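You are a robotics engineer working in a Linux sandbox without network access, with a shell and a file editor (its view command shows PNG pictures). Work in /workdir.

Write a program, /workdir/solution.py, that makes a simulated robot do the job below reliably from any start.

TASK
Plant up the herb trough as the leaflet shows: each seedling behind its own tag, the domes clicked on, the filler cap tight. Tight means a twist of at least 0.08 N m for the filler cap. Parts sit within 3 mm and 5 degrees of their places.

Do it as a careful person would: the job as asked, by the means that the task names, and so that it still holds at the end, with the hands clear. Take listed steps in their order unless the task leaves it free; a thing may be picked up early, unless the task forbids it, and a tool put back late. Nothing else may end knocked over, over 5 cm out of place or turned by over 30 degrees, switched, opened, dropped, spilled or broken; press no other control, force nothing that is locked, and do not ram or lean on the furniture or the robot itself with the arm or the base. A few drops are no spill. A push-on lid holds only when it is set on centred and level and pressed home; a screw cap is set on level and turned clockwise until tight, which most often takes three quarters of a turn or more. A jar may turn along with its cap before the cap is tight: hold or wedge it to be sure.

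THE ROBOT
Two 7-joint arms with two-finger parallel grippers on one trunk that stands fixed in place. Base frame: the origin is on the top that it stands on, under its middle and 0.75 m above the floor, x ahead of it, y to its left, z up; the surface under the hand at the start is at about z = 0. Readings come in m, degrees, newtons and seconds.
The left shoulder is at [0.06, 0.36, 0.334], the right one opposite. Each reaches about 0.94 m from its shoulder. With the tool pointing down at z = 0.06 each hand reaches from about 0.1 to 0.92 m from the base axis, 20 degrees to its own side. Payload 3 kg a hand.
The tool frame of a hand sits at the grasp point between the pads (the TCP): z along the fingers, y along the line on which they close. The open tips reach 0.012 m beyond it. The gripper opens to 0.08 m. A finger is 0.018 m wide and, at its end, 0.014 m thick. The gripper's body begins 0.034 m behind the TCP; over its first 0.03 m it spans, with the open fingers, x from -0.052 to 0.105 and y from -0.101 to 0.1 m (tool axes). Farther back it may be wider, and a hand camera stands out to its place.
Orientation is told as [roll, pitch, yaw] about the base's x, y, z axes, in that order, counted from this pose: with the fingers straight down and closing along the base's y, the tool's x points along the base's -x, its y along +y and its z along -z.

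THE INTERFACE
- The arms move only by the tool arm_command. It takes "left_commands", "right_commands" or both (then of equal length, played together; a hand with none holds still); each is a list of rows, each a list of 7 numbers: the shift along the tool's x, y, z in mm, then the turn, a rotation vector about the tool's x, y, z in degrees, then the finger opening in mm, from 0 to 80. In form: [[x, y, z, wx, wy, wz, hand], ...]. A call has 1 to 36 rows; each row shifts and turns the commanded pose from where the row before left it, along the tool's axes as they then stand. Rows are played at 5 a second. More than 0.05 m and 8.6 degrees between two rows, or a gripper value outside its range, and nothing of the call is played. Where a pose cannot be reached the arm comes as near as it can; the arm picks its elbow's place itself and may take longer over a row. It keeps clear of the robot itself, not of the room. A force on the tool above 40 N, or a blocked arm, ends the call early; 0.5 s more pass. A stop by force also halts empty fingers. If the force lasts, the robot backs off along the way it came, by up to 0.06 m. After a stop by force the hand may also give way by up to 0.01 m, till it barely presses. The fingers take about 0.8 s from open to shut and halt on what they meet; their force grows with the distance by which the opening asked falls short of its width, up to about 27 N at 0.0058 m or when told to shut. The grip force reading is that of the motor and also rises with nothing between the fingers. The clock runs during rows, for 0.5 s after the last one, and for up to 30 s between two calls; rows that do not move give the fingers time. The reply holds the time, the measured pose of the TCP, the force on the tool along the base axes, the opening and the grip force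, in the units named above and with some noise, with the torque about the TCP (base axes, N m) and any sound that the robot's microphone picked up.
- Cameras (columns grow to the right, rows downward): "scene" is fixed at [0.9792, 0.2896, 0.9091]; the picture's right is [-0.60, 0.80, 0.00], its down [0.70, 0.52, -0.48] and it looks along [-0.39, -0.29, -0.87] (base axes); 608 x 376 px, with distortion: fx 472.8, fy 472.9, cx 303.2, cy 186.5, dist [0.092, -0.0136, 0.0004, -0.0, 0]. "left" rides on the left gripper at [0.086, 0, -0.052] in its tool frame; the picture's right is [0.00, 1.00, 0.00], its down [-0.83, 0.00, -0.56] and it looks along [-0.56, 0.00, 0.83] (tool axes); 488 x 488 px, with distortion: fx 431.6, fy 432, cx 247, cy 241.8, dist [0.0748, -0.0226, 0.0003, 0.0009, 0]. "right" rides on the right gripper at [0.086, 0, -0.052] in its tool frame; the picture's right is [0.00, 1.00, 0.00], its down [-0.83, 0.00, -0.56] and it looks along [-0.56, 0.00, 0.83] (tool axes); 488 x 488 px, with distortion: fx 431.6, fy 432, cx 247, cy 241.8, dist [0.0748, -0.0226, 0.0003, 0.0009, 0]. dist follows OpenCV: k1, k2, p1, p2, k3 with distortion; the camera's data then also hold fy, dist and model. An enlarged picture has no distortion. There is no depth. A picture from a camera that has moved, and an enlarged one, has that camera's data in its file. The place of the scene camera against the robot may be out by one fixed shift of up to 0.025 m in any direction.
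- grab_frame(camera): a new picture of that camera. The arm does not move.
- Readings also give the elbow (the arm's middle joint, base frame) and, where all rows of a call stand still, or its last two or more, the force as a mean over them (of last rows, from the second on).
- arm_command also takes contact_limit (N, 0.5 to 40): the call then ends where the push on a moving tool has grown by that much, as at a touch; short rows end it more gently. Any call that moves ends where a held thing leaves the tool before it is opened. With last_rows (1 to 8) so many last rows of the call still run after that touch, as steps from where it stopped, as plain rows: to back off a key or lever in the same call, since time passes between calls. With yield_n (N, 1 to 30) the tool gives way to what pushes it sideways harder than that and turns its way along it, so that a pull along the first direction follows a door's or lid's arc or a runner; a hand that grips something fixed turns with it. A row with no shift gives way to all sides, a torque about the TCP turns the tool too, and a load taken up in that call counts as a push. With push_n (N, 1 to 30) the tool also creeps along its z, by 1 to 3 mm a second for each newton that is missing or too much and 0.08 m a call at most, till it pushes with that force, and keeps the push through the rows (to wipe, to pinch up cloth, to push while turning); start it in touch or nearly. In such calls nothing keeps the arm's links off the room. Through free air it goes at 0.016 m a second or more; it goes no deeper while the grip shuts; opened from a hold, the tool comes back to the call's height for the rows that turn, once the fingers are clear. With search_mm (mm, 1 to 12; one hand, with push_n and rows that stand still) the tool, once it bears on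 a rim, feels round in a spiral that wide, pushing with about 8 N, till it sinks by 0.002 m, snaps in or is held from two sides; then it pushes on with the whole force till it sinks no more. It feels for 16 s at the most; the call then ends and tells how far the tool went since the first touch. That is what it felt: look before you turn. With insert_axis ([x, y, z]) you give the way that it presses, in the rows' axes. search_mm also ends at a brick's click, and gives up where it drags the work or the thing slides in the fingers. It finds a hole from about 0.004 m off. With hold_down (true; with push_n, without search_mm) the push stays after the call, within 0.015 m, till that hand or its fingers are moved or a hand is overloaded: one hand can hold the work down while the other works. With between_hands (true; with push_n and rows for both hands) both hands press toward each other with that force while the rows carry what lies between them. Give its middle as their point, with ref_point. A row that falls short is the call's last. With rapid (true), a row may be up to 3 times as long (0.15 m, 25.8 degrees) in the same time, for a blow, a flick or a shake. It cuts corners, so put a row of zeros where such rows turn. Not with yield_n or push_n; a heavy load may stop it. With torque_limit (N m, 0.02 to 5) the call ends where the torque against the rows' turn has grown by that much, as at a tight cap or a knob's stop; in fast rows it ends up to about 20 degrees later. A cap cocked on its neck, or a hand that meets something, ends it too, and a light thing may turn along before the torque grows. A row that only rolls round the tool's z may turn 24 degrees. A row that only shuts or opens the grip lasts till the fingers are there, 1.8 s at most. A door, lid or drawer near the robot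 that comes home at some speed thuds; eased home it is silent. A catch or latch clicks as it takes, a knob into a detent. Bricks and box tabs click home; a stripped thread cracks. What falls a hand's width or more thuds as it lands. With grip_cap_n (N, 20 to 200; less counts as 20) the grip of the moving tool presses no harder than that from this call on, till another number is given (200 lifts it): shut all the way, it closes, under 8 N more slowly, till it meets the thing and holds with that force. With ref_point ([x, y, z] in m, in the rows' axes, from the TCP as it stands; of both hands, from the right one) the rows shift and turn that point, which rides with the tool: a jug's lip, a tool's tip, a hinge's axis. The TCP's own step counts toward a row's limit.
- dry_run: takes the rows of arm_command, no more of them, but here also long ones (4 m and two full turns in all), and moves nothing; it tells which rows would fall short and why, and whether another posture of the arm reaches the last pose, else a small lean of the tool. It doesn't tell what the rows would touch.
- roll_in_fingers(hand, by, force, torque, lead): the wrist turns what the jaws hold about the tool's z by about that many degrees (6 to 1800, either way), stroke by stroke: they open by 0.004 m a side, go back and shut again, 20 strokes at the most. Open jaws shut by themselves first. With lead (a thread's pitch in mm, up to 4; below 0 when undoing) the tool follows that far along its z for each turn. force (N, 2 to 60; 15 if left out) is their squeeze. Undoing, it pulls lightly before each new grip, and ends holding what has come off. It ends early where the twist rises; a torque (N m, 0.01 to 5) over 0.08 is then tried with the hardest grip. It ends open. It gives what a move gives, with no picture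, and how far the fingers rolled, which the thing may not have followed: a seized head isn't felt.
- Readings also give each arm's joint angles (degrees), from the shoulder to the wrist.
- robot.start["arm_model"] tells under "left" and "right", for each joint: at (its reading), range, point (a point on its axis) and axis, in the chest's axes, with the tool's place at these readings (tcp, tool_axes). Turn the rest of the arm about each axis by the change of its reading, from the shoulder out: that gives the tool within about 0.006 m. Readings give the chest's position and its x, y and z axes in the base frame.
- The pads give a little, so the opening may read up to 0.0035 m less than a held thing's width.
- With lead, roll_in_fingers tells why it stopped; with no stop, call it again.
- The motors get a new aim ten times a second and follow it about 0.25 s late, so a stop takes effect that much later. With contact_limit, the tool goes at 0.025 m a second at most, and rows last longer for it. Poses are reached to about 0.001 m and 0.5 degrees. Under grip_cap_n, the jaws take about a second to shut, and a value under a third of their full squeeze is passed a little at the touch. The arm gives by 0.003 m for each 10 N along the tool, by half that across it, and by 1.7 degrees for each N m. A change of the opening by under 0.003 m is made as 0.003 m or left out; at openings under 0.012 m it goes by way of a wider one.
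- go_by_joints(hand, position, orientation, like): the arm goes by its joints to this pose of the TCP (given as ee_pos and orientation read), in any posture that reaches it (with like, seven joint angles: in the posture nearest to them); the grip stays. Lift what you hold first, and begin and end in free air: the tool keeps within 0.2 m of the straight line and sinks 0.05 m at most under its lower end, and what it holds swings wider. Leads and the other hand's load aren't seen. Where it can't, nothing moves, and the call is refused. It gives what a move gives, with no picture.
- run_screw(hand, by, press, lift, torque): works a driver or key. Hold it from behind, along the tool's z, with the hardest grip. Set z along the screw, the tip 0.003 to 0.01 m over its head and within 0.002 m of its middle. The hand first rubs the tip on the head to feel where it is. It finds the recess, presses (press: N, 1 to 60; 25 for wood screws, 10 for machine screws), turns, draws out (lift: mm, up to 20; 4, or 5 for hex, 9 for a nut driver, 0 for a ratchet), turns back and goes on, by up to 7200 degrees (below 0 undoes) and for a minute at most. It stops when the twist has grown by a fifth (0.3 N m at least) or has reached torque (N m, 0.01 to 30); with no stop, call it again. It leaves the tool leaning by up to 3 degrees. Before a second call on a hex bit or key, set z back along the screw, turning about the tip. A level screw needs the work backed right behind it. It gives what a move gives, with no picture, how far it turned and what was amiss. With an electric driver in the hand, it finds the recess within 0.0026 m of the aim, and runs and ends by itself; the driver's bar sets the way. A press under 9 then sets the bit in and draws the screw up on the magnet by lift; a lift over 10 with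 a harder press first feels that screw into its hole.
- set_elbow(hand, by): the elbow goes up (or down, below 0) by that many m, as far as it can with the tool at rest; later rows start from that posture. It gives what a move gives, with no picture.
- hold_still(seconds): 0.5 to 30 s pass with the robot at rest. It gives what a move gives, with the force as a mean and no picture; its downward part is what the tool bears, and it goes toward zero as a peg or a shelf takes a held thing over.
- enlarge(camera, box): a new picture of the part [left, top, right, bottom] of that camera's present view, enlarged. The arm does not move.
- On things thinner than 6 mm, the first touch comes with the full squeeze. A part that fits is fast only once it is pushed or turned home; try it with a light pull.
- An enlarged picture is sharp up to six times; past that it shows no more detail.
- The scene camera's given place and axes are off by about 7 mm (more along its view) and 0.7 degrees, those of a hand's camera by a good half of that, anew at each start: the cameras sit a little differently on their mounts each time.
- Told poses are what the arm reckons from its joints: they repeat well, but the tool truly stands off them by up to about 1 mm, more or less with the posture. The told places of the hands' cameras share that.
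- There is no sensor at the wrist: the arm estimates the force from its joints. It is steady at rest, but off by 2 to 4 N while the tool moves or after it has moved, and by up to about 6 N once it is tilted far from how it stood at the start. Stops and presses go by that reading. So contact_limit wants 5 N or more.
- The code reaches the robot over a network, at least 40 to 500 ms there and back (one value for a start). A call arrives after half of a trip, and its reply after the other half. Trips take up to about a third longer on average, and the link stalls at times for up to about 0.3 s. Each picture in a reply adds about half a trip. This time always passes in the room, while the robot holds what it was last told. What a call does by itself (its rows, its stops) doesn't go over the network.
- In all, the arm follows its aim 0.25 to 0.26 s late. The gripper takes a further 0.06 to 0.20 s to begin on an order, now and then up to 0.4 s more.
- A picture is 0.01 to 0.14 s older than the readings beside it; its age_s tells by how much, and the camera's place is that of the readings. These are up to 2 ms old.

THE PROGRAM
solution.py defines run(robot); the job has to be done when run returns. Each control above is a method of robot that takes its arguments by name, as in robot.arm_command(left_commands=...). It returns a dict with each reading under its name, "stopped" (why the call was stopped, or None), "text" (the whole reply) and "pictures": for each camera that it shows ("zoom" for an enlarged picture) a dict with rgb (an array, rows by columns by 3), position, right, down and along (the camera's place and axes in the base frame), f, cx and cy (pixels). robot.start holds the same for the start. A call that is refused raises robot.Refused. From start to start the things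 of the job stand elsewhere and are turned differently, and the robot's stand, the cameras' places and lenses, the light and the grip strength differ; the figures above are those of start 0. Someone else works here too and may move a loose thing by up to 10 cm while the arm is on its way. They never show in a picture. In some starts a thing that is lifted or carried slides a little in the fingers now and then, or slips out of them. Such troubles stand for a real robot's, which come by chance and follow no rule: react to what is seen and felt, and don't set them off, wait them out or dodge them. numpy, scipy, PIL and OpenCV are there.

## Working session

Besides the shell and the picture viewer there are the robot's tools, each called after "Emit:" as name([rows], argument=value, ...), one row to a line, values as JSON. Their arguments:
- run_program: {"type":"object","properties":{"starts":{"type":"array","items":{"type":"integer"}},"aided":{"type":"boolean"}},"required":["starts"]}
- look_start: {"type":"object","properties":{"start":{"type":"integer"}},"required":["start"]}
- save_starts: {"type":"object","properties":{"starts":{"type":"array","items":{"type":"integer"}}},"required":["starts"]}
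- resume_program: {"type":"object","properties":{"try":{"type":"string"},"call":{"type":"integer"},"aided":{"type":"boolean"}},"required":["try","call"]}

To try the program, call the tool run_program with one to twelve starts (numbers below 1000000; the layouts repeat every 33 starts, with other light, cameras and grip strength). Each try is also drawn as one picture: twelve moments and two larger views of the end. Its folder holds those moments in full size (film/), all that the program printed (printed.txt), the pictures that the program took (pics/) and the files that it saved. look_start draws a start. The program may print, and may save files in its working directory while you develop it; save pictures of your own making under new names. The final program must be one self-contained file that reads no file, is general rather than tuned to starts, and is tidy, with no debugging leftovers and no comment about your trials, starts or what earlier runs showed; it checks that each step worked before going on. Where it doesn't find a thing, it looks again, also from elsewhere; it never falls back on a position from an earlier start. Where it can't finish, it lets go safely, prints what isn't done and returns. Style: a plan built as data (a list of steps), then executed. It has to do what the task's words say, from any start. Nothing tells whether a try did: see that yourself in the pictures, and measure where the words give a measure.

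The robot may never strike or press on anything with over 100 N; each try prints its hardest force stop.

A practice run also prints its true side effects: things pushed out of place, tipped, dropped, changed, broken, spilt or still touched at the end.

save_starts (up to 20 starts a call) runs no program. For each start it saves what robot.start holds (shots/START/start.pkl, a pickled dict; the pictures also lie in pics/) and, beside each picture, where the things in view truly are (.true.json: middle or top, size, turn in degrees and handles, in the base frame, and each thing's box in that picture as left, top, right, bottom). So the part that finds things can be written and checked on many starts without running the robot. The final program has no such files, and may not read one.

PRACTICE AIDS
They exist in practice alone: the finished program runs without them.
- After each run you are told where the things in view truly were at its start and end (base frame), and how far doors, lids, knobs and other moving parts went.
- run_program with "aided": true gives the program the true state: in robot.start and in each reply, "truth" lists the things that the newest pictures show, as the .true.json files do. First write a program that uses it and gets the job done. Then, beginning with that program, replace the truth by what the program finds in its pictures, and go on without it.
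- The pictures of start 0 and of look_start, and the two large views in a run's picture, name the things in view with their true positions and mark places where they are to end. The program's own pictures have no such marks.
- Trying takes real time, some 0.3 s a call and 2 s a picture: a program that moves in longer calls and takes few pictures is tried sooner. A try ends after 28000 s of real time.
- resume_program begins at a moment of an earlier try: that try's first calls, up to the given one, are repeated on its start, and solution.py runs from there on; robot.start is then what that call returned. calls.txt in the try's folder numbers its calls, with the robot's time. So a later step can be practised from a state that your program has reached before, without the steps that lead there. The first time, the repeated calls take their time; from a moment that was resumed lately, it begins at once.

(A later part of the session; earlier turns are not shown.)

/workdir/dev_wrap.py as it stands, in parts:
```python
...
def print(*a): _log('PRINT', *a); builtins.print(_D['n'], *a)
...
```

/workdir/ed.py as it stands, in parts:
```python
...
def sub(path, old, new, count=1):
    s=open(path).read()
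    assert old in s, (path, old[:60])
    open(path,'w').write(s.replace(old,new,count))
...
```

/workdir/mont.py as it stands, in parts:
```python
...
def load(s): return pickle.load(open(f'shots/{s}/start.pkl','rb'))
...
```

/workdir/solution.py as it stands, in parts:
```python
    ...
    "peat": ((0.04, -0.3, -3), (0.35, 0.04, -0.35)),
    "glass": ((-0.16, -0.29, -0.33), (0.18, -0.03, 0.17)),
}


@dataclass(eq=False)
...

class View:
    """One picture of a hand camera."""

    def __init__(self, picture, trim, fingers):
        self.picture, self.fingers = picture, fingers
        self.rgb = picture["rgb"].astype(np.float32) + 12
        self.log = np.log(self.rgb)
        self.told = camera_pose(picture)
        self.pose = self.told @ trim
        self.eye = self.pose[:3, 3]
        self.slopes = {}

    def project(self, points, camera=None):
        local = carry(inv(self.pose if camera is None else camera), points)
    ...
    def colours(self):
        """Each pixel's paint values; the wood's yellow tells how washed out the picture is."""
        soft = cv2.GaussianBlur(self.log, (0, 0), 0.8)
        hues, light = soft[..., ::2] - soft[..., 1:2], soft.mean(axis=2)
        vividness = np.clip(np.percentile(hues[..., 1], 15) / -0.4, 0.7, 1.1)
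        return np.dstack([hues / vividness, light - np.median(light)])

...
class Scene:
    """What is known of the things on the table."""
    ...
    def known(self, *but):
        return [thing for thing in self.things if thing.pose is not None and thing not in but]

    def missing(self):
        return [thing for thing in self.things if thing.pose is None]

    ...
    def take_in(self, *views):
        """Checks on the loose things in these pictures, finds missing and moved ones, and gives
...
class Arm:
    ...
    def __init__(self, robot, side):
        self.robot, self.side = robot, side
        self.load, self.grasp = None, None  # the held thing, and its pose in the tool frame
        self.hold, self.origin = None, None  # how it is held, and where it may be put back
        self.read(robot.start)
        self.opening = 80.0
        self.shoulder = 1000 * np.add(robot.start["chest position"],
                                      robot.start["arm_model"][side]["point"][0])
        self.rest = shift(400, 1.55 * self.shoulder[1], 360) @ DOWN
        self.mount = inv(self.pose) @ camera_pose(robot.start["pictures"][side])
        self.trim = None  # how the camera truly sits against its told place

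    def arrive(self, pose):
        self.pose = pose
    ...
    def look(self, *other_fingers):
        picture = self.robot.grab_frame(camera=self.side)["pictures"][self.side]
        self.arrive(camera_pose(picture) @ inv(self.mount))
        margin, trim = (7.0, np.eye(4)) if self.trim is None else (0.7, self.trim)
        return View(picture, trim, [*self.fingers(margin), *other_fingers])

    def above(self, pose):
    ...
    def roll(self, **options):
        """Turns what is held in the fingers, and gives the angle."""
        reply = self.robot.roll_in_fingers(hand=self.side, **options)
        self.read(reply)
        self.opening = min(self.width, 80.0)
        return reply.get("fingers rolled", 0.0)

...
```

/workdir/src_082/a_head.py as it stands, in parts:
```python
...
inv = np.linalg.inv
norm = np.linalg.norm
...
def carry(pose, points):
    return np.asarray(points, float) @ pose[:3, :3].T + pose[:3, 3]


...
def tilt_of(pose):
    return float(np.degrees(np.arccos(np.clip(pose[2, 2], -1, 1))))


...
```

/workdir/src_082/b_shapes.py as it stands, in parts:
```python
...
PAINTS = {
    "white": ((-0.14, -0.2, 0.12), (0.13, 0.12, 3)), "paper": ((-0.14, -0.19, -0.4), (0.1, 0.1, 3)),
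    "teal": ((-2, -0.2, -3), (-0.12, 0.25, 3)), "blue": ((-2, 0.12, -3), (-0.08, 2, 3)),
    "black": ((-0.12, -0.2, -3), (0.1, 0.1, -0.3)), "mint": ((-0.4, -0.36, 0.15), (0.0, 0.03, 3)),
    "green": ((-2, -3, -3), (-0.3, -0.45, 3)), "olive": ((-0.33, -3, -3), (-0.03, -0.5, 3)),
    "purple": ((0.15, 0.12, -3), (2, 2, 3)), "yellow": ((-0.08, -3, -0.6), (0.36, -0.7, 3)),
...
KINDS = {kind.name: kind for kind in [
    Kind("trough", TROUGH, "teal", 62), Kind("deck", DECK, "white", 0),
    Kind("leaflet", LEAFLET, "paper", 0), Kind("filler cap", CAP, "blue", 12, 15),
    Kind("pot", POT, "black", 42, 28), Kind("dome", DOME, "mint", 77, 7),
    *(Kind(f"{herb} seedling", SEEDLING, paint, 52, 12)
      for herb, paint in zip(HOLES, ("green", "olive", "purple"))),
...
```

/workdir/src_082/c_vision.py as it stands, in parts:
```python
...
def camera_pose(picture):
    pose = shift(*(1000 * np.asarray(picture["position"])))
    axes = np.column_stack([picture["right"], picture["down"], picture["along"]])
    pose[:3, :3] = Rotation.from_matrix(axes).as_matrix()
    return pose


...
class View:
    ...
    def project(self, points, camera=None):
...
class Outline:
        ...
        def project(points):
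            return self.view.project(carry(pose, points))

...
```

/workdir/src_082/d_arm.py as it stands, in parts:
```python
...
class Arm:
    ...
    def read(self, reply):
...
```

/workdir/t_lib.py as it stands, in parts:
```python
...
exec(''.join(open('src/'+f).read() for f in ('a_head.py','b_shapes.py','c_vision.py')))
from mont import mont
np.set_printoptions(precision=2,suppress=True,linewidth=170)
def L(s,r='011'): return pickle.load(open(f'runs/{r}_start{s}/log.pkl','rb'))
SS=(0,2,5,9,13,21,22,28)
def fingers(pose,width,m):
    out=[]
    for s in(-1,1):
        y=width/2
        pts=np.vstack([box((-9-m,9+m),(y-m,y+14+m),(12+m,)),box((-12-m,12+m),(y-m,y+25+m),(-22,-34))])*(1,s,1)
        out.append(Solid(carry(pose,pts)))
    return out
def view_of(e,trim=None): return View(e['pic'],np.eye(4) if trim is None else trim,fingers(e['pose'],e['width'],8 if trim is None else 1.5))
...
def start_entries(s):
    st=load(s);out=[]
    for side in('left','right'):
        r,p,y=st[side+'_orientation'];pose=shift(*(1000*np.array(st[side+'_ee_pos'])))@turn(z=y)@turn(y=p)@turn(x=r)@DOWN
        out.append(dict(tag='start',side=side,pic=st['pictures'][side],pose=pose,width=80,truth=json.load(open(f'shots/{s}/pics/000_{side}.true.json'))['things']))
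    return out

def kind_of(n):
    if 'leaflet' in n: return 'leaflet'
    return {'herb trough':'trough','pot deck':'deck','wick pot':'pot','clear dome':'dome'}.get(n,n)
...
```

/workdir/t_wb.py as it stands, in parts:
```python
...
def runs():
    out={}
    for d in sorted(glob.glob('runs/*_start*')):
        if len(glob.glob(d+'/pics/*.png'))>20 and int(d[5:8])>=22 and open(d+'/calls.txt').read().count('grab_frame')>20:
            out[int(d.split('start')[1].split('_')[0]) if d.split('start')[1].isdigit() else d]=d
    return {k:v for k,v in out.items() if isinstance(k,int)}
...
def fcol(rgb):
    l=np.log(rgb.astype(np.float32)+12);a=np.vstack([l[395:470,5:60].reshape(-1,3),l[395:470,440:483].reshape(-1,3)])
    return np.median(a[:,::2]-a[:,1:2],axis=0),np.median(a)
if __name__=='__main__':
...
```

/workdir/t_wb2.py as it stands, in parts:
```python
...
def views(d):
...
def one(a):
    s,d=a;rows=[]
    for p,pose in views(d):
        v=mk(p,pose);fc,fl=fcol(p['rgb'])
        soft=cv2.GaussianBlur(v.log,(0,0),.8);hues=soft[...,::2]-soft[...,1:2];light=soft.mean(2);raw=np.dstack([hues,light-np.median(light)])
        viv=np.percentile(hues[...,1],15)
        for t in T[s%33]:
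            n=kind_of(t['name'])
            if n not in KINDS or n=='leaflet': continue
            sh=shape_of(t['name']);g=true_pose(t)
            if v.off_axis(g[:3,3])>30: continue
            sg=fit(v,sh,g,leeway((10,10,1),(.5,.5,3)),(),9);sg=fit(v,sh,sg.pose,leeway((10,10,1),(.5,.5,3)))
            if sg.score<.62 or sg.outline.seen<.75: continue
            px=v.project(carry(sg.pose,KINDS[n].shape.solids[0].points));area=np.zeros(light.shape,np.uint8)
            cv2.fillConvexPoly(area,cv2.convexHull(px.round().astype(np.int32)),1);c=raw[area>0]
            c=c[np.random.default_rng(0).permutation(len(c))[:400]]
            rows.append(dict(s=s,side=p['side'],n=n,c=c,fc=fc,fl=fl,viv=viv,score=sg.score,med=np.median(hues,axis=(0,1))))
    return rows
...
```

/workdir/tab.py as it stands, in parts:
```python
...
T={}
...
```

View /workdir/v/a.png

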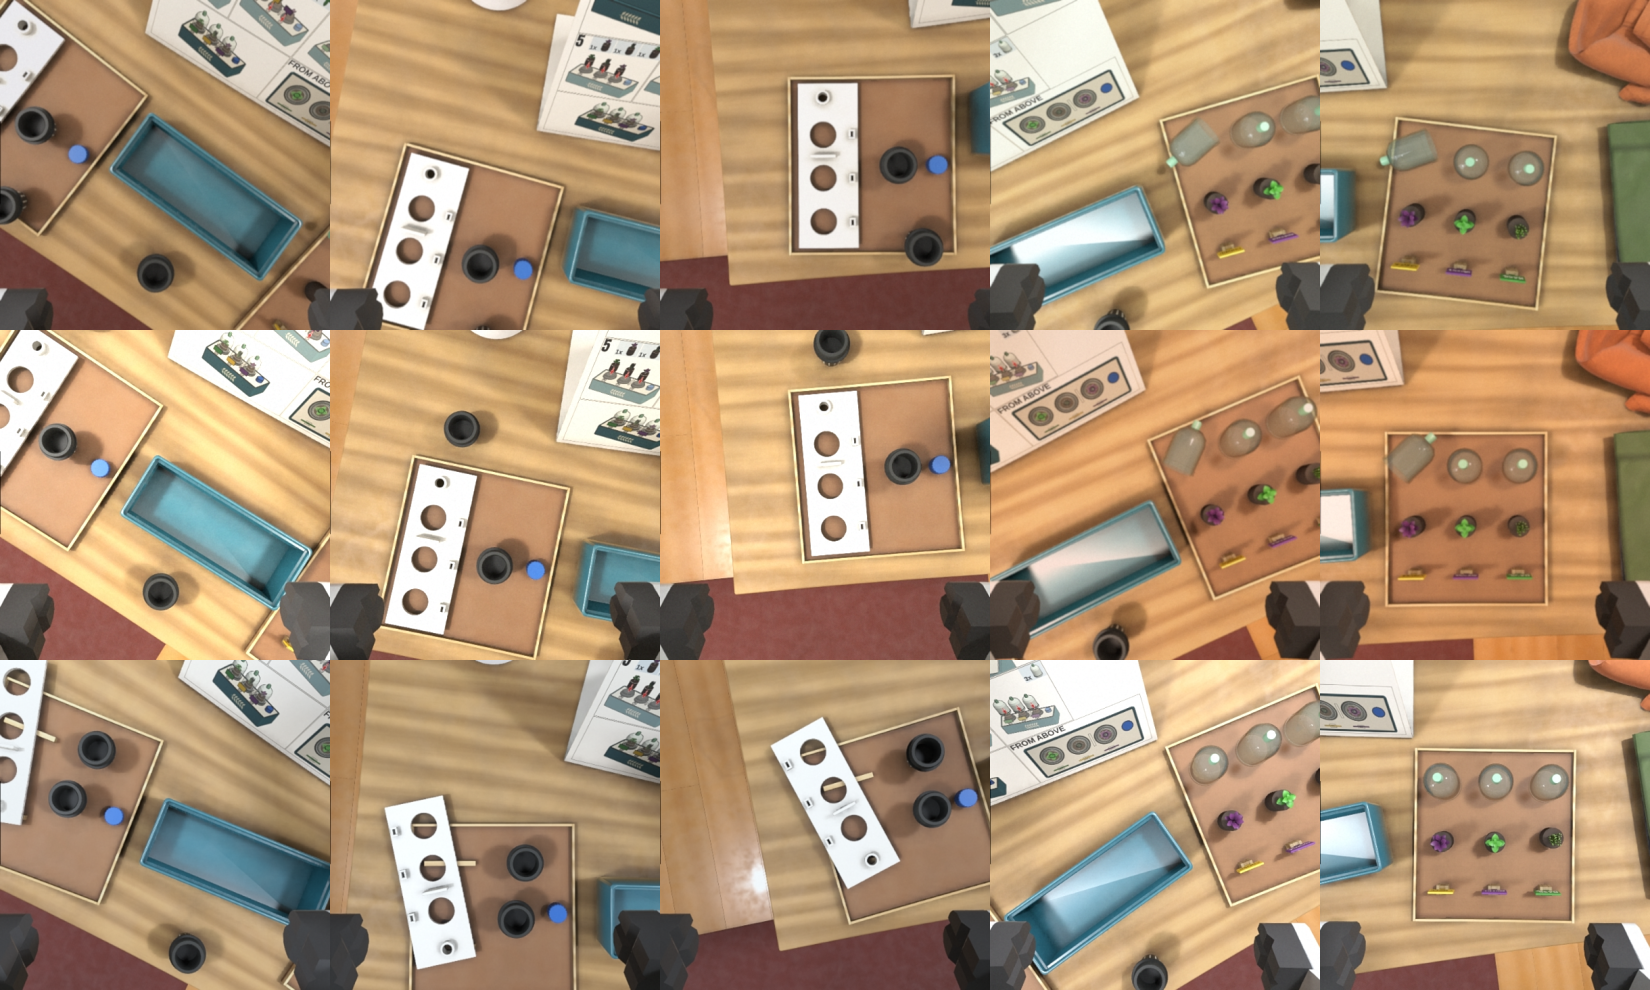

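```bash
cd /workdir && cat t_lib.py >/dev/null; python3 - <<'E'
import pickle,numpy as np
exec(open('t_lib.py').read())
for s in range(33):
    o=[]
    for e in start_entries(s):
        m=inv(e['pose'])@camera_pose(e['pic']);v=view_of(e)
        o.append(f"{m[:3,3]} {tilt_of(m):.1f} f{e['pic']['f']:.0f} {v.project(carry(e['pose'],[[9,-46,8],[9,46,8]])).round().ravel()}")
    if s<12: print(s,*o)
E
cat runs/072_start556721/pics/000_right.json; cat ed.py; cat build.sh
```

```text
0 [ 86.2   0.9 -50.5] 34.3 f432 [ 23. 390. 466. 391.] [ 85.6  -0.7 -52.2] 34.2 f432 [ 34. 382. 471. 382.]
1 [ 86.4   0.8 -50.6] 34.2 f432 [ 23. 391. 465. 391.] [ 85.8   -0.55 -52.2 ] 34.2 f432 [ 31. 383. 469. 383.]
2 [ 86.3   0.8 -50.7] 34.1 f432 [ 21. 391. 463. 391.] [ 85.7  -0.8 -52.2] 34.2 f432 [ 31. 383. 469. 383.]
3 [ 86.1   0.7 -50.5] 34.2 f432 [ 22. 390. 466. 391.] [ 85.71  -0.75 -52.35] 34.2 f432 [ 33. 382. 470. 383.]
4 [ 86.2    0.95 -50.7 ] 34.1 f432 [ 21. 390. 464. 391.] [ 85.8   -0.65 -52.2 ] 34.2 f432 [ 32. 383. 469. 383.]
5 [ 86.2   1.  -50.6] 34.2 f432 [ 20. 391. 463. 391.] [ 85.7  -0.7 -52.1] 34.2 f432 [ 31. 382. 469. 383.]
6 [ 85.91   0.85 -50.45] 34.2 f432 [ 21. 391. 465. 390.] [ 85.6  -1.  -52.3] 34.2 f432 [ 34. 382. 471. 382.]
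7 [ 86.69   0.86 -50.55] 34.3 f432 [ 23. 392. 464. 391.] [ 85.59  -0.89 -52.15] 34.2 f432 [ 32. 383. 470. 382.]
8 [ 86.3    0.45 -50.7 ] 34.1 f432 [ 25. 391. 467. 391.] [ 85.5   -0.55 -52.  ] 34.2 f432 [ 31. 383. 470. 383.]
9 [ 86.3    0.75 -50.8 ] 34.3 f432 [ 23. 389. 464. 390.] [ 85.8  -0.7 -52.3] 34.3 f432 [ 33. 382. 469. 382.]
10 [ 86.2   0.6 -50.3] 34.2 f432 [ 22. 392. 466. 392.] [ 85.7  -0.6 -52.4] 34.2 f432 [ 31. 382. 468. 382.]
11 [ 86.2    0.95 -50.5 ] 34.3 f432 [ 21. 390. 464. 391.] [ 85.7  -0.6 -52. ] 34.3 f432 [ 31. 383. 469. 383.]
{"position": [0.5606, -0.1331, 0.3586], "right": [-0.0003, 1.0, 0.0014], "down": [0.8274, -0.0006, 0.5616], "along": [0.5616, 0.0013, -0.8274], "f": 431.6, "cx": 247.0, "cy": 241.8, "fy": 432.0, "dist": [0.0748, -0.0226, 0.0003, 0.0009, 0], "model": "radial", "age_s": 0.099}A,B,C,D,E=('/workdir/src/'+n for n in ('a_head.py','b_shapes.py','c_vision.py','d_arm.py','e_job.py'))
def sub(path, old, new, count=1):
    s=open(path).read()
    assert old in s, (path, old[:60])
    open(path,'w').write(s.replace(old,new,count))
def cut(path, a, b, new):
    s=open(path).read(); i=s.index(a); j=s.index(b,i) if b else len(s)
    open(path,'w').write(s[:i]+new+s[j:])
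#!/bin/sh
# ./build.sh [dev]
cd /workdir
cat src/a_head.py src/b_shapes.py src/c_vision.py src/d_arm.py src/e_job.py > solution.py
[ "$1" = dev ] && cat dev_wrap.py $2 >> solution.py
python -m py_compile solution.py && wc -l solution.py
```

```bash
cd /workdir && python3 - <<'E'
from ed import *
sub('t_wb.py',"""l[395:470,5:60].reshape(-1,3),l[395:470,440:483].reshape(-1,3)])
    return np.median(a[:,::2]-a[:,1:2],axis=0),np.median(a)""","""l[-70:,:50].reshape(-1,3),l[-70:,-50:].reshape(-1,3)])
    h=a[:,::2]-a[:,1:2];ok=norm(h-(.05,-.06),axis=1)<.22
    return np.median(h[ok],axis=0),ok.mean()""")
sub('t_wb2.py',"raw=np.dstack([hues,light-np.median(light)])","raw=np.dstack([hues,light-np.median(light),np.exp(light)-12])")
sub('t_wb.py',"and int(d[5:8])>=22 and","and int(d[5:8])>=22 and 'resum' not in open(d+'/calls.txt').read()[:3000] and float(open(d+'/calls.txt').read().split()[1])<9 and")
E
head -3 runs/066_start16/calls.txt; ls runs/066_start16 runs/066_start16/pics | head -30
```

```text
1 1.9 s arm_command
2 5.8 s arm_command
3 6.3 s grab_frame
runs/066_start16:
calls.txt
film
film.png
log.pkl
log.txt
pics
printed.txt
solution.py
state13.pkl
statec407.pkl

runs/066_start16/pics:
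463_left.json
463_left.png
466_left.json
466_left.png
468_left.json
468_left.png
470_left.json
470_left.png
472_left.json
472_left.png
474_left.json
474_left.png
476_left.json
476_left.png
482_right.json
482_right.png
485_right.json
```

```bash
cd /workdir && python3 - <<'E'
from ed import *
sub('t_wb.py',"'resum' not in open(d+'/calls.txt').read()[:3000] and float(open(d+'/calls.txt').read().split()[1])<9","len(glob.glob(d+'/pics/00[1-9]*.png'))>1")
E
python3 t_wb2.py; cat > t_wb3.py <<'E'
from t_lib import *
import collections
rows=pickle.load(open('wb.pkl','rb'))
g=collections.defaultdict(dict)
for r in rows: g[r['s'],r['side']][tuple(r['fc'])]=r['fl']
first={k:np.array(list(v)[0]) for k,v in g.items()}
def share(r,paint,k,mode,fade,ref=(.05,-.06)):
    fc=first[r['s'],r['side']] if mode else r['fc']
    off=k*(fc-ref);viv=np.clip((r['viv']-off[1])/-.4,.7,1.1);c=r['c'][:,:3].copy()
    w=np.clip((255-r['c'][:,3:])/fade,0,1) if fade else 1
    c[:,:2]=(c[:,:2]-w*off)/viv
    lo,hi=np.array(paint);return ((c>=lo)&(c<=hi)).all(1).mean(),np.median(c,0)
if __name__=='__main__':
  fc=np.array([r['fc'] for r in rows]);print(len(g),'fc',fc.mean(0),fc.std(0),fc.min(0),fc.max(0),'grey share',np.sort([min(v.values()) for v in g.values()])[:8])
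  for n,kd in KINDS.items():
    q=[r for r in rows if r['n']==n]
    if not q: continue
    print(n,len(q),PAINTS[kd.paint])
    for k in((0,0,0),(.9,0,60),(.9,1,60),(.9,1,0)):
        x=[share(r,PAINTS[kd.paint],*k) for r in q];sh=np.array([a for a,_ in x]);m=np.array([b for _,b in x]);o=sh.argsort()
        print('  ',k,'share',np.percentile(sh,[0,1,5,50]),'sd',(1000*m.std(0)[:2]).round(),m.min(0),m.max(0),[q[i]['s'] for i in o[:3]])
E
python3 t_wb3.py
```

```text
3687
292 fc [ 0.05 -0.06] [0.03 0.03] [-0.04 -0.15] [0.16 0.04] grey share [0.67 0.68 0.68 0.69 0.7  0.7  0.71 0.71]
trough 115 ((-2, -0.2, -3), (-0.12, 0.25, 3))
   (0, 0, 0) share [0.85 0.86 0.88 0.96] sd [67. 40.] [-0.53 -0.04 -0.33] [-0.19  0.17  0.  ] [884671, 481157, 143134]
   (0.9, 0, 60) share [0.83 0.84 0.89 0.95] sd [34. 12.] [-0.41  0.01 -0.33] [-0.23  0.07  0.  ] [196555, 49, 69]
   (0.9, 1, 60) share [0.83 0.84 0.89 0.95] sd [34. 12.] [-0.41  0.01 -0.33] [-0.23  0.07  0.  ] [196555, 49, 69]
   (0.9, 1, 0) share [0.83 0.84 0.89 0.95] sd [34. 12.] [-0.41  0.01 -0.33] [-0.23  0.07  0.  ] [196555, 49, 69]
deck 215 ((-0.14, -0.2, 0.12), (0.13, 0.12, 3))
   (0, 0, 0) share [0.66 0.74 0.77 0.81] sd [17. 21.] [-0.08 -0.08  0.23] [0.08 0.03 0.65] [5, 143134, 947499]
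   (0.9, 0, 60) share [0.65 0.74 0.77 0.81] sd [14. 19.] [-0.06 -0.08  0.23] [0.07 0.02 0.65] [5, 143134, 947499]
   (0.9, 1, 60) share [0.66 0.74 0.77 0.81] sd [14. 20.] [-0.06 -0.08  0.23] [0.07 0.02 0.65] [5, 143134, 947499]
   (0.9, 1, 0) share [0.66 0.74 0.77 0.81] sd [25. 28.] [-0.06 -0.09  0.23] [0.07 0.09 0.65] [5, 143134, 947499]
filler cap 403 ((-2, 0.12, -3), (-0.08, 2, 3))
   (0, 0, 0) share [0.73 0.74 0.78 0.84] sd [94. 83.] [-0.63  0.2  -0.23] [-0.14  0.69  0.25] [34949, 312945, 14]
   (0.9, 0, 60) share [0.71 0.76 0.78 0.84] sd [76. 56.] [-0.53  0.21 -0.23] [-0.17  0.53  0.25] [88, 22, 265074]
   (0.9, 1, 60) share [0.71 0.76 0.78 0.84] sd [72. 48.] [-0.49  0.21 -0.23] [-0.17  0.5   0.25] [88, 22, 157690]
   (0.9, 1, 0) share [0.71 0.76 0.78 0.84] sd [72. 48.] [-0.49  0.21 -0.23] [-0.17  0.5   0.25] [88, 22, 157690]
pot 864 ((-0.12, -0.2, -3), (0.1, 0.1, -0.3))
   (0, 0, 0) share [0.   0.49 0.66 0.85] sd [33. 30.] [-0.06 -0.16 -1.28] [ 0.14  0.03 -0.57] [402300, 402300, 402300]
   (0.9, 0, 60) share [0.58 0.65 0.69 0.85] sd [13. 13.] [-0.02 -0.11 -1.28] [ 0.07 -0.03 -0.57] [583220, 180155, 14]
   (0.9, 1, 60) share [0.58 0.65 0.69 0.85] sd [10.  9.] [ 0.01 -0.1  -1.28] [ 0.07 -0.05 -0.57] [583220, 180155, 14]
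   (0.9, 1, 0) share [0.58 0.65 0.69 0.85] sd [10.  9.] [ 0.01 -0.1  -1.28] [ 0.07 -0.05 -0.57] [583220, 180155, 14]
dome 685 ((-0.4, -0.36, 0.15), (0.0, 0.03, 3))
   (0, 0, 0) share [0.04 0.23 0.42 0.65] sd [59. 31.] [-0.31 -0.24 -0.06] [ 0.05 -0.06  0.42] [233130, 233130, 275008]
   (0.9, 0, 60) share [0.18 0.35 0.43 0.65] sd [50. 26.] [-0.24 -0.23 -0.06] [-0.01 -0.06  0.42] [884671, 233130, 6]
   (0.9, 1, 60) share [0.18 0.35 0.43 0.65] sd [51. 25.] [-0.23 -0.23 -0.06] [-0.01 -0.06  0.42] [884671, 233130, 6]
   (0.9, 1, 0) share [0.06 0.12 0.31 0.65] sd [51. 25.] [-0.23 -0.23 -0.06] [ 0.01 -0.05  0.42] [34, 78, 390718]
basil seedling 288 ((-2, -3, -3), (-0.3, -0.45, 3))
   (0, 0, 0) share [0.37 0.39 0.46 0.59] sd [77. 42.] [-0.63 -0.81 -0.45] [-0.2  -0.55 -0.12] [233130, 656453, 109487]
   (0.9, 0, 60) share [0.47 0.47 0.49 0.6 ] sd [52. 36.] [-0.52 -0.75 -0.45] [-0.24 -0.56 -0.12] [97, 667818, 221590]
   (0.9, 1, 60) share [0.47 0.47 0.49 0.6 ] sd [53. 36.] [-0.52 -0.75 -0.45] [-0.24 -0.56 -0.12] [97, 667818, 221590]
   (0.9, 1, 0) share [0.47 0.47 0.49 0.6 ] sd [53. 36.] [-0.52 -0.75 -0.45] [-0.24 -0.56 -0.12] [97, 667818, 221590]
chive seedling 204 ((-0.33, -3, -3), (-0.03, -0.5, 3))
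   (0, 0, 0) share [0.12 0.14 0.17 0.28] sd [49. 79.] [-0.12 -0.59 -0.91] [ 0.16 -0.25 -0.4 ] [233130, 5, 215208]
   (0.9, 0, 60) share [0.12 0.15 0.19 0.28] sd [44. 81.] [-0.12 -0.62 -0.91] [ 0.12 -0.25 -0.4 ] [5, 215208, 943524]
   (0.9, 1, 60) share [0.12 0.15 0.19 0.28] sd [44. 81.] [-0.12 -0.62 -0.91] [ 0.12 -0.25 -0.4 ] [5, 215208, 943524]
   (0.9, 1, 0) share [0.12 0.15 0.19 0.28] sd [44. 81.] [-0.12 -0.62 -0.91] [ 0.12 -0.25 -0.4 ] [5, 215208, 943524]
red kale seedling 284 ((0.15, 0.12, -3), (2, 2, 3))
   (0, 0, 0) share [0.56 0.63 0.66 0.74] sd [41. 77.] [ 0.39  0.17 -0.56] [ 0.62  0.64 -0.32] [947147, 32, 32373]
   (0.9, 0, 60) share [0.64 0.66 0.69 0.75] sd [26. 39.] [ 0.41  0.24 -0.56] [ 0.55  0.49 -0.32] [947147, 71, 32373]
   (0.9, 1, 60) share [0.66 0.67 0.69 0.75] sd [25. 38.] [ 0.41  0.28 -0.56] [ 0.55  0.49 -0.32] [71, 947147, 32]
   (0.9, 1, 0) share [0.66 0.67 0.69 0.75] sd [25. 38.] [ 0.41  0.28 -0.56] [ 0.55  0.49 -0.32] [71, 947147, 32]
basil tag 152 ((-2, -3, -3), (-0.12, -0.35, 3))
   (0, 0, 0) share [0.36 0.41 0.43 0.56] sd [57. 22.] [-0.38 -0.6  -0.41] [-0.02 -0.5  -0.09] [233130, 21, 947147]
   (0.9, 0, 60) share [0.44 0.46 0.47 0.56] sd [34. 19.] [-0.25 -0.6  -0.41] [-0.06 -0.5  -0.09] [265074, 233130, 947147]
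   (0.9, 1, 60) share [0.44 0.45 0.48 0.56] sd [34. 19.] [-0.24 -0.6  -0.41] [-0.07 -0.5  -0.09] [5, 265074, 10]
   (0.9, 1, 0) share [0.44 0.45 0.48 0.56] sd [34. 19.] [-0.24 -0.6  -0.41] [-0.07 -0.5  -0.09] [5, 265074, 10]
chive tag 252 ((-0.08, -3, -0.6), (0.36, -0.7, 3))
   (0, 0, 0) share [0.41 0.44 0.49 0.66] sd [34. 83.] [ 0.13 -1.06 -0.4 ] [ 0.32 -0.67  0.06] [233130, 137134, 179463]
   (0.9, 0, 60) share [0.46 0.49 0.52 0.68] sd [24. 73.] [ 0.17 -1.01 -0.4 ] [ 0.29 -0.69  0.06] [137134, 27, 583220]
   (0.9, 1, 60) share [0.46 0.49 0.52 0.68] sd [25. 73.] [ 0.16 -1.01 -0.4 ] [ 0.29 -0.68  0.06] [137134, 27, 583220]
   (0.9, 1, 0) share [0.46 0.49 0.52 0.68] sd [25. 73.] [ 0.16 -1.01 -0.4 ] [ 0.29 -0.68  0.06] [137134, 27, 583220]
red kale tag 225 ((0.15, 0.12, -3), (2, 2, 3))
   (0, 0, 0) share [0.39 0.42 0.45 0.59] sd [30. 60.] [ 0.32  0.06 -0.51] [ 0.48  0.44 -0.09] [233130, 32, 109487]
   (0.9, 0, 60) share [0.48 0.49 0.53 0.6 ] sd [16. 32.] [ 0.36  0.1  -0.51] [ 0.44  0.31 -0.09] [215208, 6, 233130]
   (0.9, 1, 60) share [0.48 0.52 0.53 0.6 ] sd [16. 31.] [ 0.36  0.1  -0.51] [ 0.44  0.28 -0.09] [215208, 10, 70]
   (0.9, 1, 0) share [0.48 0.52 0.53 0.6 ] sd [16. 31.] [ 0.36  0.1  -0.51] [ 0.44  0.28 -0.09] [215208, 10, 70]
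```

```bash
cd /workdir && python3 - <<'E'
from ed import *
sub(C,'''class View:
    """One picture of a hand camera."""

    def __init__(self, picture, trim, fingers):
        self.picture, self.fingers = picture, fingers
''','''def colour_cast(picture):
    """How far a camera's hues are off, judged by the open grey fingers in its lower corners."""
    log = np.log(np.roll(picture["rgb"], 50, axis=1)[-70:, :100].reshape(-1, 3) + 12.0)
    offsets = log[:, ::2] - log[:, 1:2] - FINGER_HUES
    grey = norm(offsets, axis=1) < 0.22
    return 0.9 * np.median(offsets[grey], axis=0) if grey.any() else np.zeros(2)


class View:
    """One picture of a hand camera."""

    def __init__(self, picture, trim, fingers, cast):
        self.picture, self.fingers, self.cast = picture, fingers, cast
''')
sub(C,'''        """Each pixel's paint values; the wood's yellow tells how washed out the picture is."""
        soft = cv2.GaussianBlur(self.log, (0, 0), 0.8)
        hues, light = soft[..., ::2] - soft[..., 1:2], soft.mean(axis=2)
''','''        """Each pixel's paint values, less the camera's cast, which fades in the highlights.

        The wood's yellow tells how washed out the picture is.
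        """
        soft = cv2.GaussianBlur(self.log, (0, 0), 0.8)
        light = soft.mean(axis=2, keepdims=True)
        hues = soft[..., ::2] - soft[..., 1:2] - self.cast * ((267 - np.exp(light)) / 60).clip(0, 1)
''')
sub(B,'''    "glass": ((-0.16, -0.29, -0.33), (0.18, -0.03, 0.17)),
}
''','''    "glass": ((-0.16, -0.29, -0.33), (0.18, -0.03, 0.17)),
}
FINGER_HUES = (0.05, -0.06)
''')
sub(D,'''        self.trim = None  # how the camera truly sits against its told place
''','''        self.trim = None  # how the camera truly sits against its told place
        self.cast = None  # the camera's colour cast, as its first picture shows it
''')
sub(D,'''        return View(picture, trim, [*self.fingers(margin), *other_fingers])
''','''        if self.cast is None:
            self.cast = colour_cast(picture)
        return View(picture, trim, [*self.fingers(margin), *other_fingers], self.cast)
''')
sub('t_lib.py',"from mont import mont\n","from mont import mont\nView.__init__.__defaults__=(np.zeros(2),)\n")
E
grep -n "View(" dev_wrap.py; ./build.sh; awk 'length>100' solution.py
cat > t_sv2.py <<'E'
from t_wb2 import *
import sys
def one(a):
    s,d=a;out=f'{s} L{s%33}'
    for on in MODES:
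        casts={};vs=[]
        for p,pose in views(d):
            casts.setdefault(p['side'],colour_cast(p)*on);vs.append(View(p,np.eye(4),fingers(pose,80,7),casts[p['side']]))
        sc=Scene();t0=time.time();sc.take_in(*vs);bad=[]
        for t in sc.known():
            c=carry(t.pose,t.kind.shape.middle);q=[norm((c-np.array(x['centre'])*1000)[:2]) for x in T[s%33] if kind_of(x['name'])==t.kind.name]
            if min(q,default=99)>(16 if t is not sc.leaflet else 40): bad.append((t.kind.name,round(min(q,default=99))))
        out+=f' | {[t.kind.name for t in sc.missing()] or ""} {bad or ""}'
    return out
MODES=(0,1)
if __name__=='__main__':
    cv2.setNumThreads(1);rs=runs();ss=[int(a) for a in sys.argv[1:]] or list(rs)
    with Pool(2) as p:
        for r in p.imap(one,[(s,rs[s]) for s in ss]):
            if '[' in r or len(ss)<20: print(r,flush=True)
E
time python3 t_sv2.py 402300 233130 556721 34
```

```text
2000 solution.py
402300 L30 | ['pot', 'pot', 'pot'] [('leaflet', 99)] | ['pot'] [('leaflet', 99)]
233130 L18 |  [('leaflet', 99)] |  [('leaflet', 99)]
556721 L11 | ['pot'] [('leaflet', 99)] | ['pot'] [('leaflet', 99)]
34 L1 |  [('leaflet', 99)] |  [('leaflet', 99)]
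real	1m6.637s
user	1m56.742s
sys	0m0.382s
```

```bash
cd /workdir && sed -i 's/^MODES=(0,1)/MODES=(1,)/; s/(16 if t is not sc.leaflet else 40)/(16 if t is not sc.leaflet else 400)/' t_sv2.py && (nohup python3 t_sv2.py > sv2.txt 2>&1 &) ; echo started
```

```text
started
```

Emit:
run_program(starts=[402300])

```text
start 402300: the program ran to its end; ended at 1530 s after 610 calls; force stops 0; side effects: herb pot2 on the floor; picture: runs/083_start402300/film.png
truly, at the start (base frame, m): herb trough middle [0.469, 0.014, 0.031], turned 91.0 degrees; pot deck middle [0.592, -0.394, 0.025], turned -177.0 degrees; wick pot middle [0.663, -0.235, 0.032], turned -167.0 degrees; basil seedling middle [0.503, 0.349, 0.036], turned 101.0 degrees; basil tag middle [0.565, 0.448, 0.025], turned 101.0 degrees; wick pot middle [0.546, -0.264, 0.032], turned 93.0 degrees; chive seedling middle [0.486, 0.432, 0.038], turned 101.0 degrees; chive tag middle [0.598, 0.281, 0.025], turned 101.0 degrees; wick pot middle [0.31, -0.337, 0.027], turned -95.0 degrees; red kale seedling middle [0.512, 0.279, 0.035], turned 61.0 degrees; red kale tag middle [0.581, 0.364, 0.025], turned 101.0 degrees; filler cap middle [0.542, -0.195, 0.013], turned 93.0 degrees; clear dome middle [0.426, 0.247, 0.047], turned 101.0 degrees; clear dome middle [0.41, 0.331, 0.047], turned 101.0 degrees; clear dome middle [0.393, 0.414, 0.047], turned 101.0 degrees; folded shorts middle [0.465, 0.723, 0.024], turned 95.0 degrees
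truly, at the end (base frame, m): herb trough middle [0.469, 0.014, 0.031], turned 90.0 degrees; pot deck middle [0.47, 0.013, 0.067], turned 90.0 degrees; wick pot middle [0.463, -0.008, 0.048], turned -168.0 degrees; basil seedling middle [0.503, 0.349, 0.036], turned 101.0 degrees; basil tag middle [0.565, 0.448, 0.025], turned 101.0 degrees; wick pot middle [0.463, -0.078, 0.048], turned 105.0 degrees; chive seedling middle [0.486, 0.432, 0.038], turned 101.0 degrees; chive tag middle [0.598, 0.281, 0.025], turned 101.0 degrees; wick pot middle [0.747, -0.86, -0.727], turned 8.0 degrees; red kale seedling middle [0.512, 0.279, 0.035], turned 61.0 degrees; red kale tag middle [0.581, 0.364, 0.025], turned 101.0 degrees; filler cap middle [0.461, 0.121, 0.069], turned -116.0 degrees; clear dome middle [0.426, 0.247, 0.047], turned 101.0 degrees; clear dome middle [0.41, 0.331, 0.047], turned 101.0 degrees; clear dome middle [0.393, 0.414, 0.047], turned 101.0 degrees; folded shorts middle [0.465, 0.723, 0.024], turned 95.0 degrees
pot: the pot is not where it was
pot: stopped in row 10 (right hand): the held thing left the tool; the commanded pose is now the measured one
pot: the pot is not to be seen
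pot: the pot is not to be seen
pot: the pot is not to be seen
pot: the pot is not to be seen
pot: the pot is not to be seen
pot: the pot is not to be seen
pot: the pot is not to be seen
Not done: pot, basil seedling, chive seedling, red kale seedling, basil tag, chive tag, red kale tag, dome, dome, dome
```

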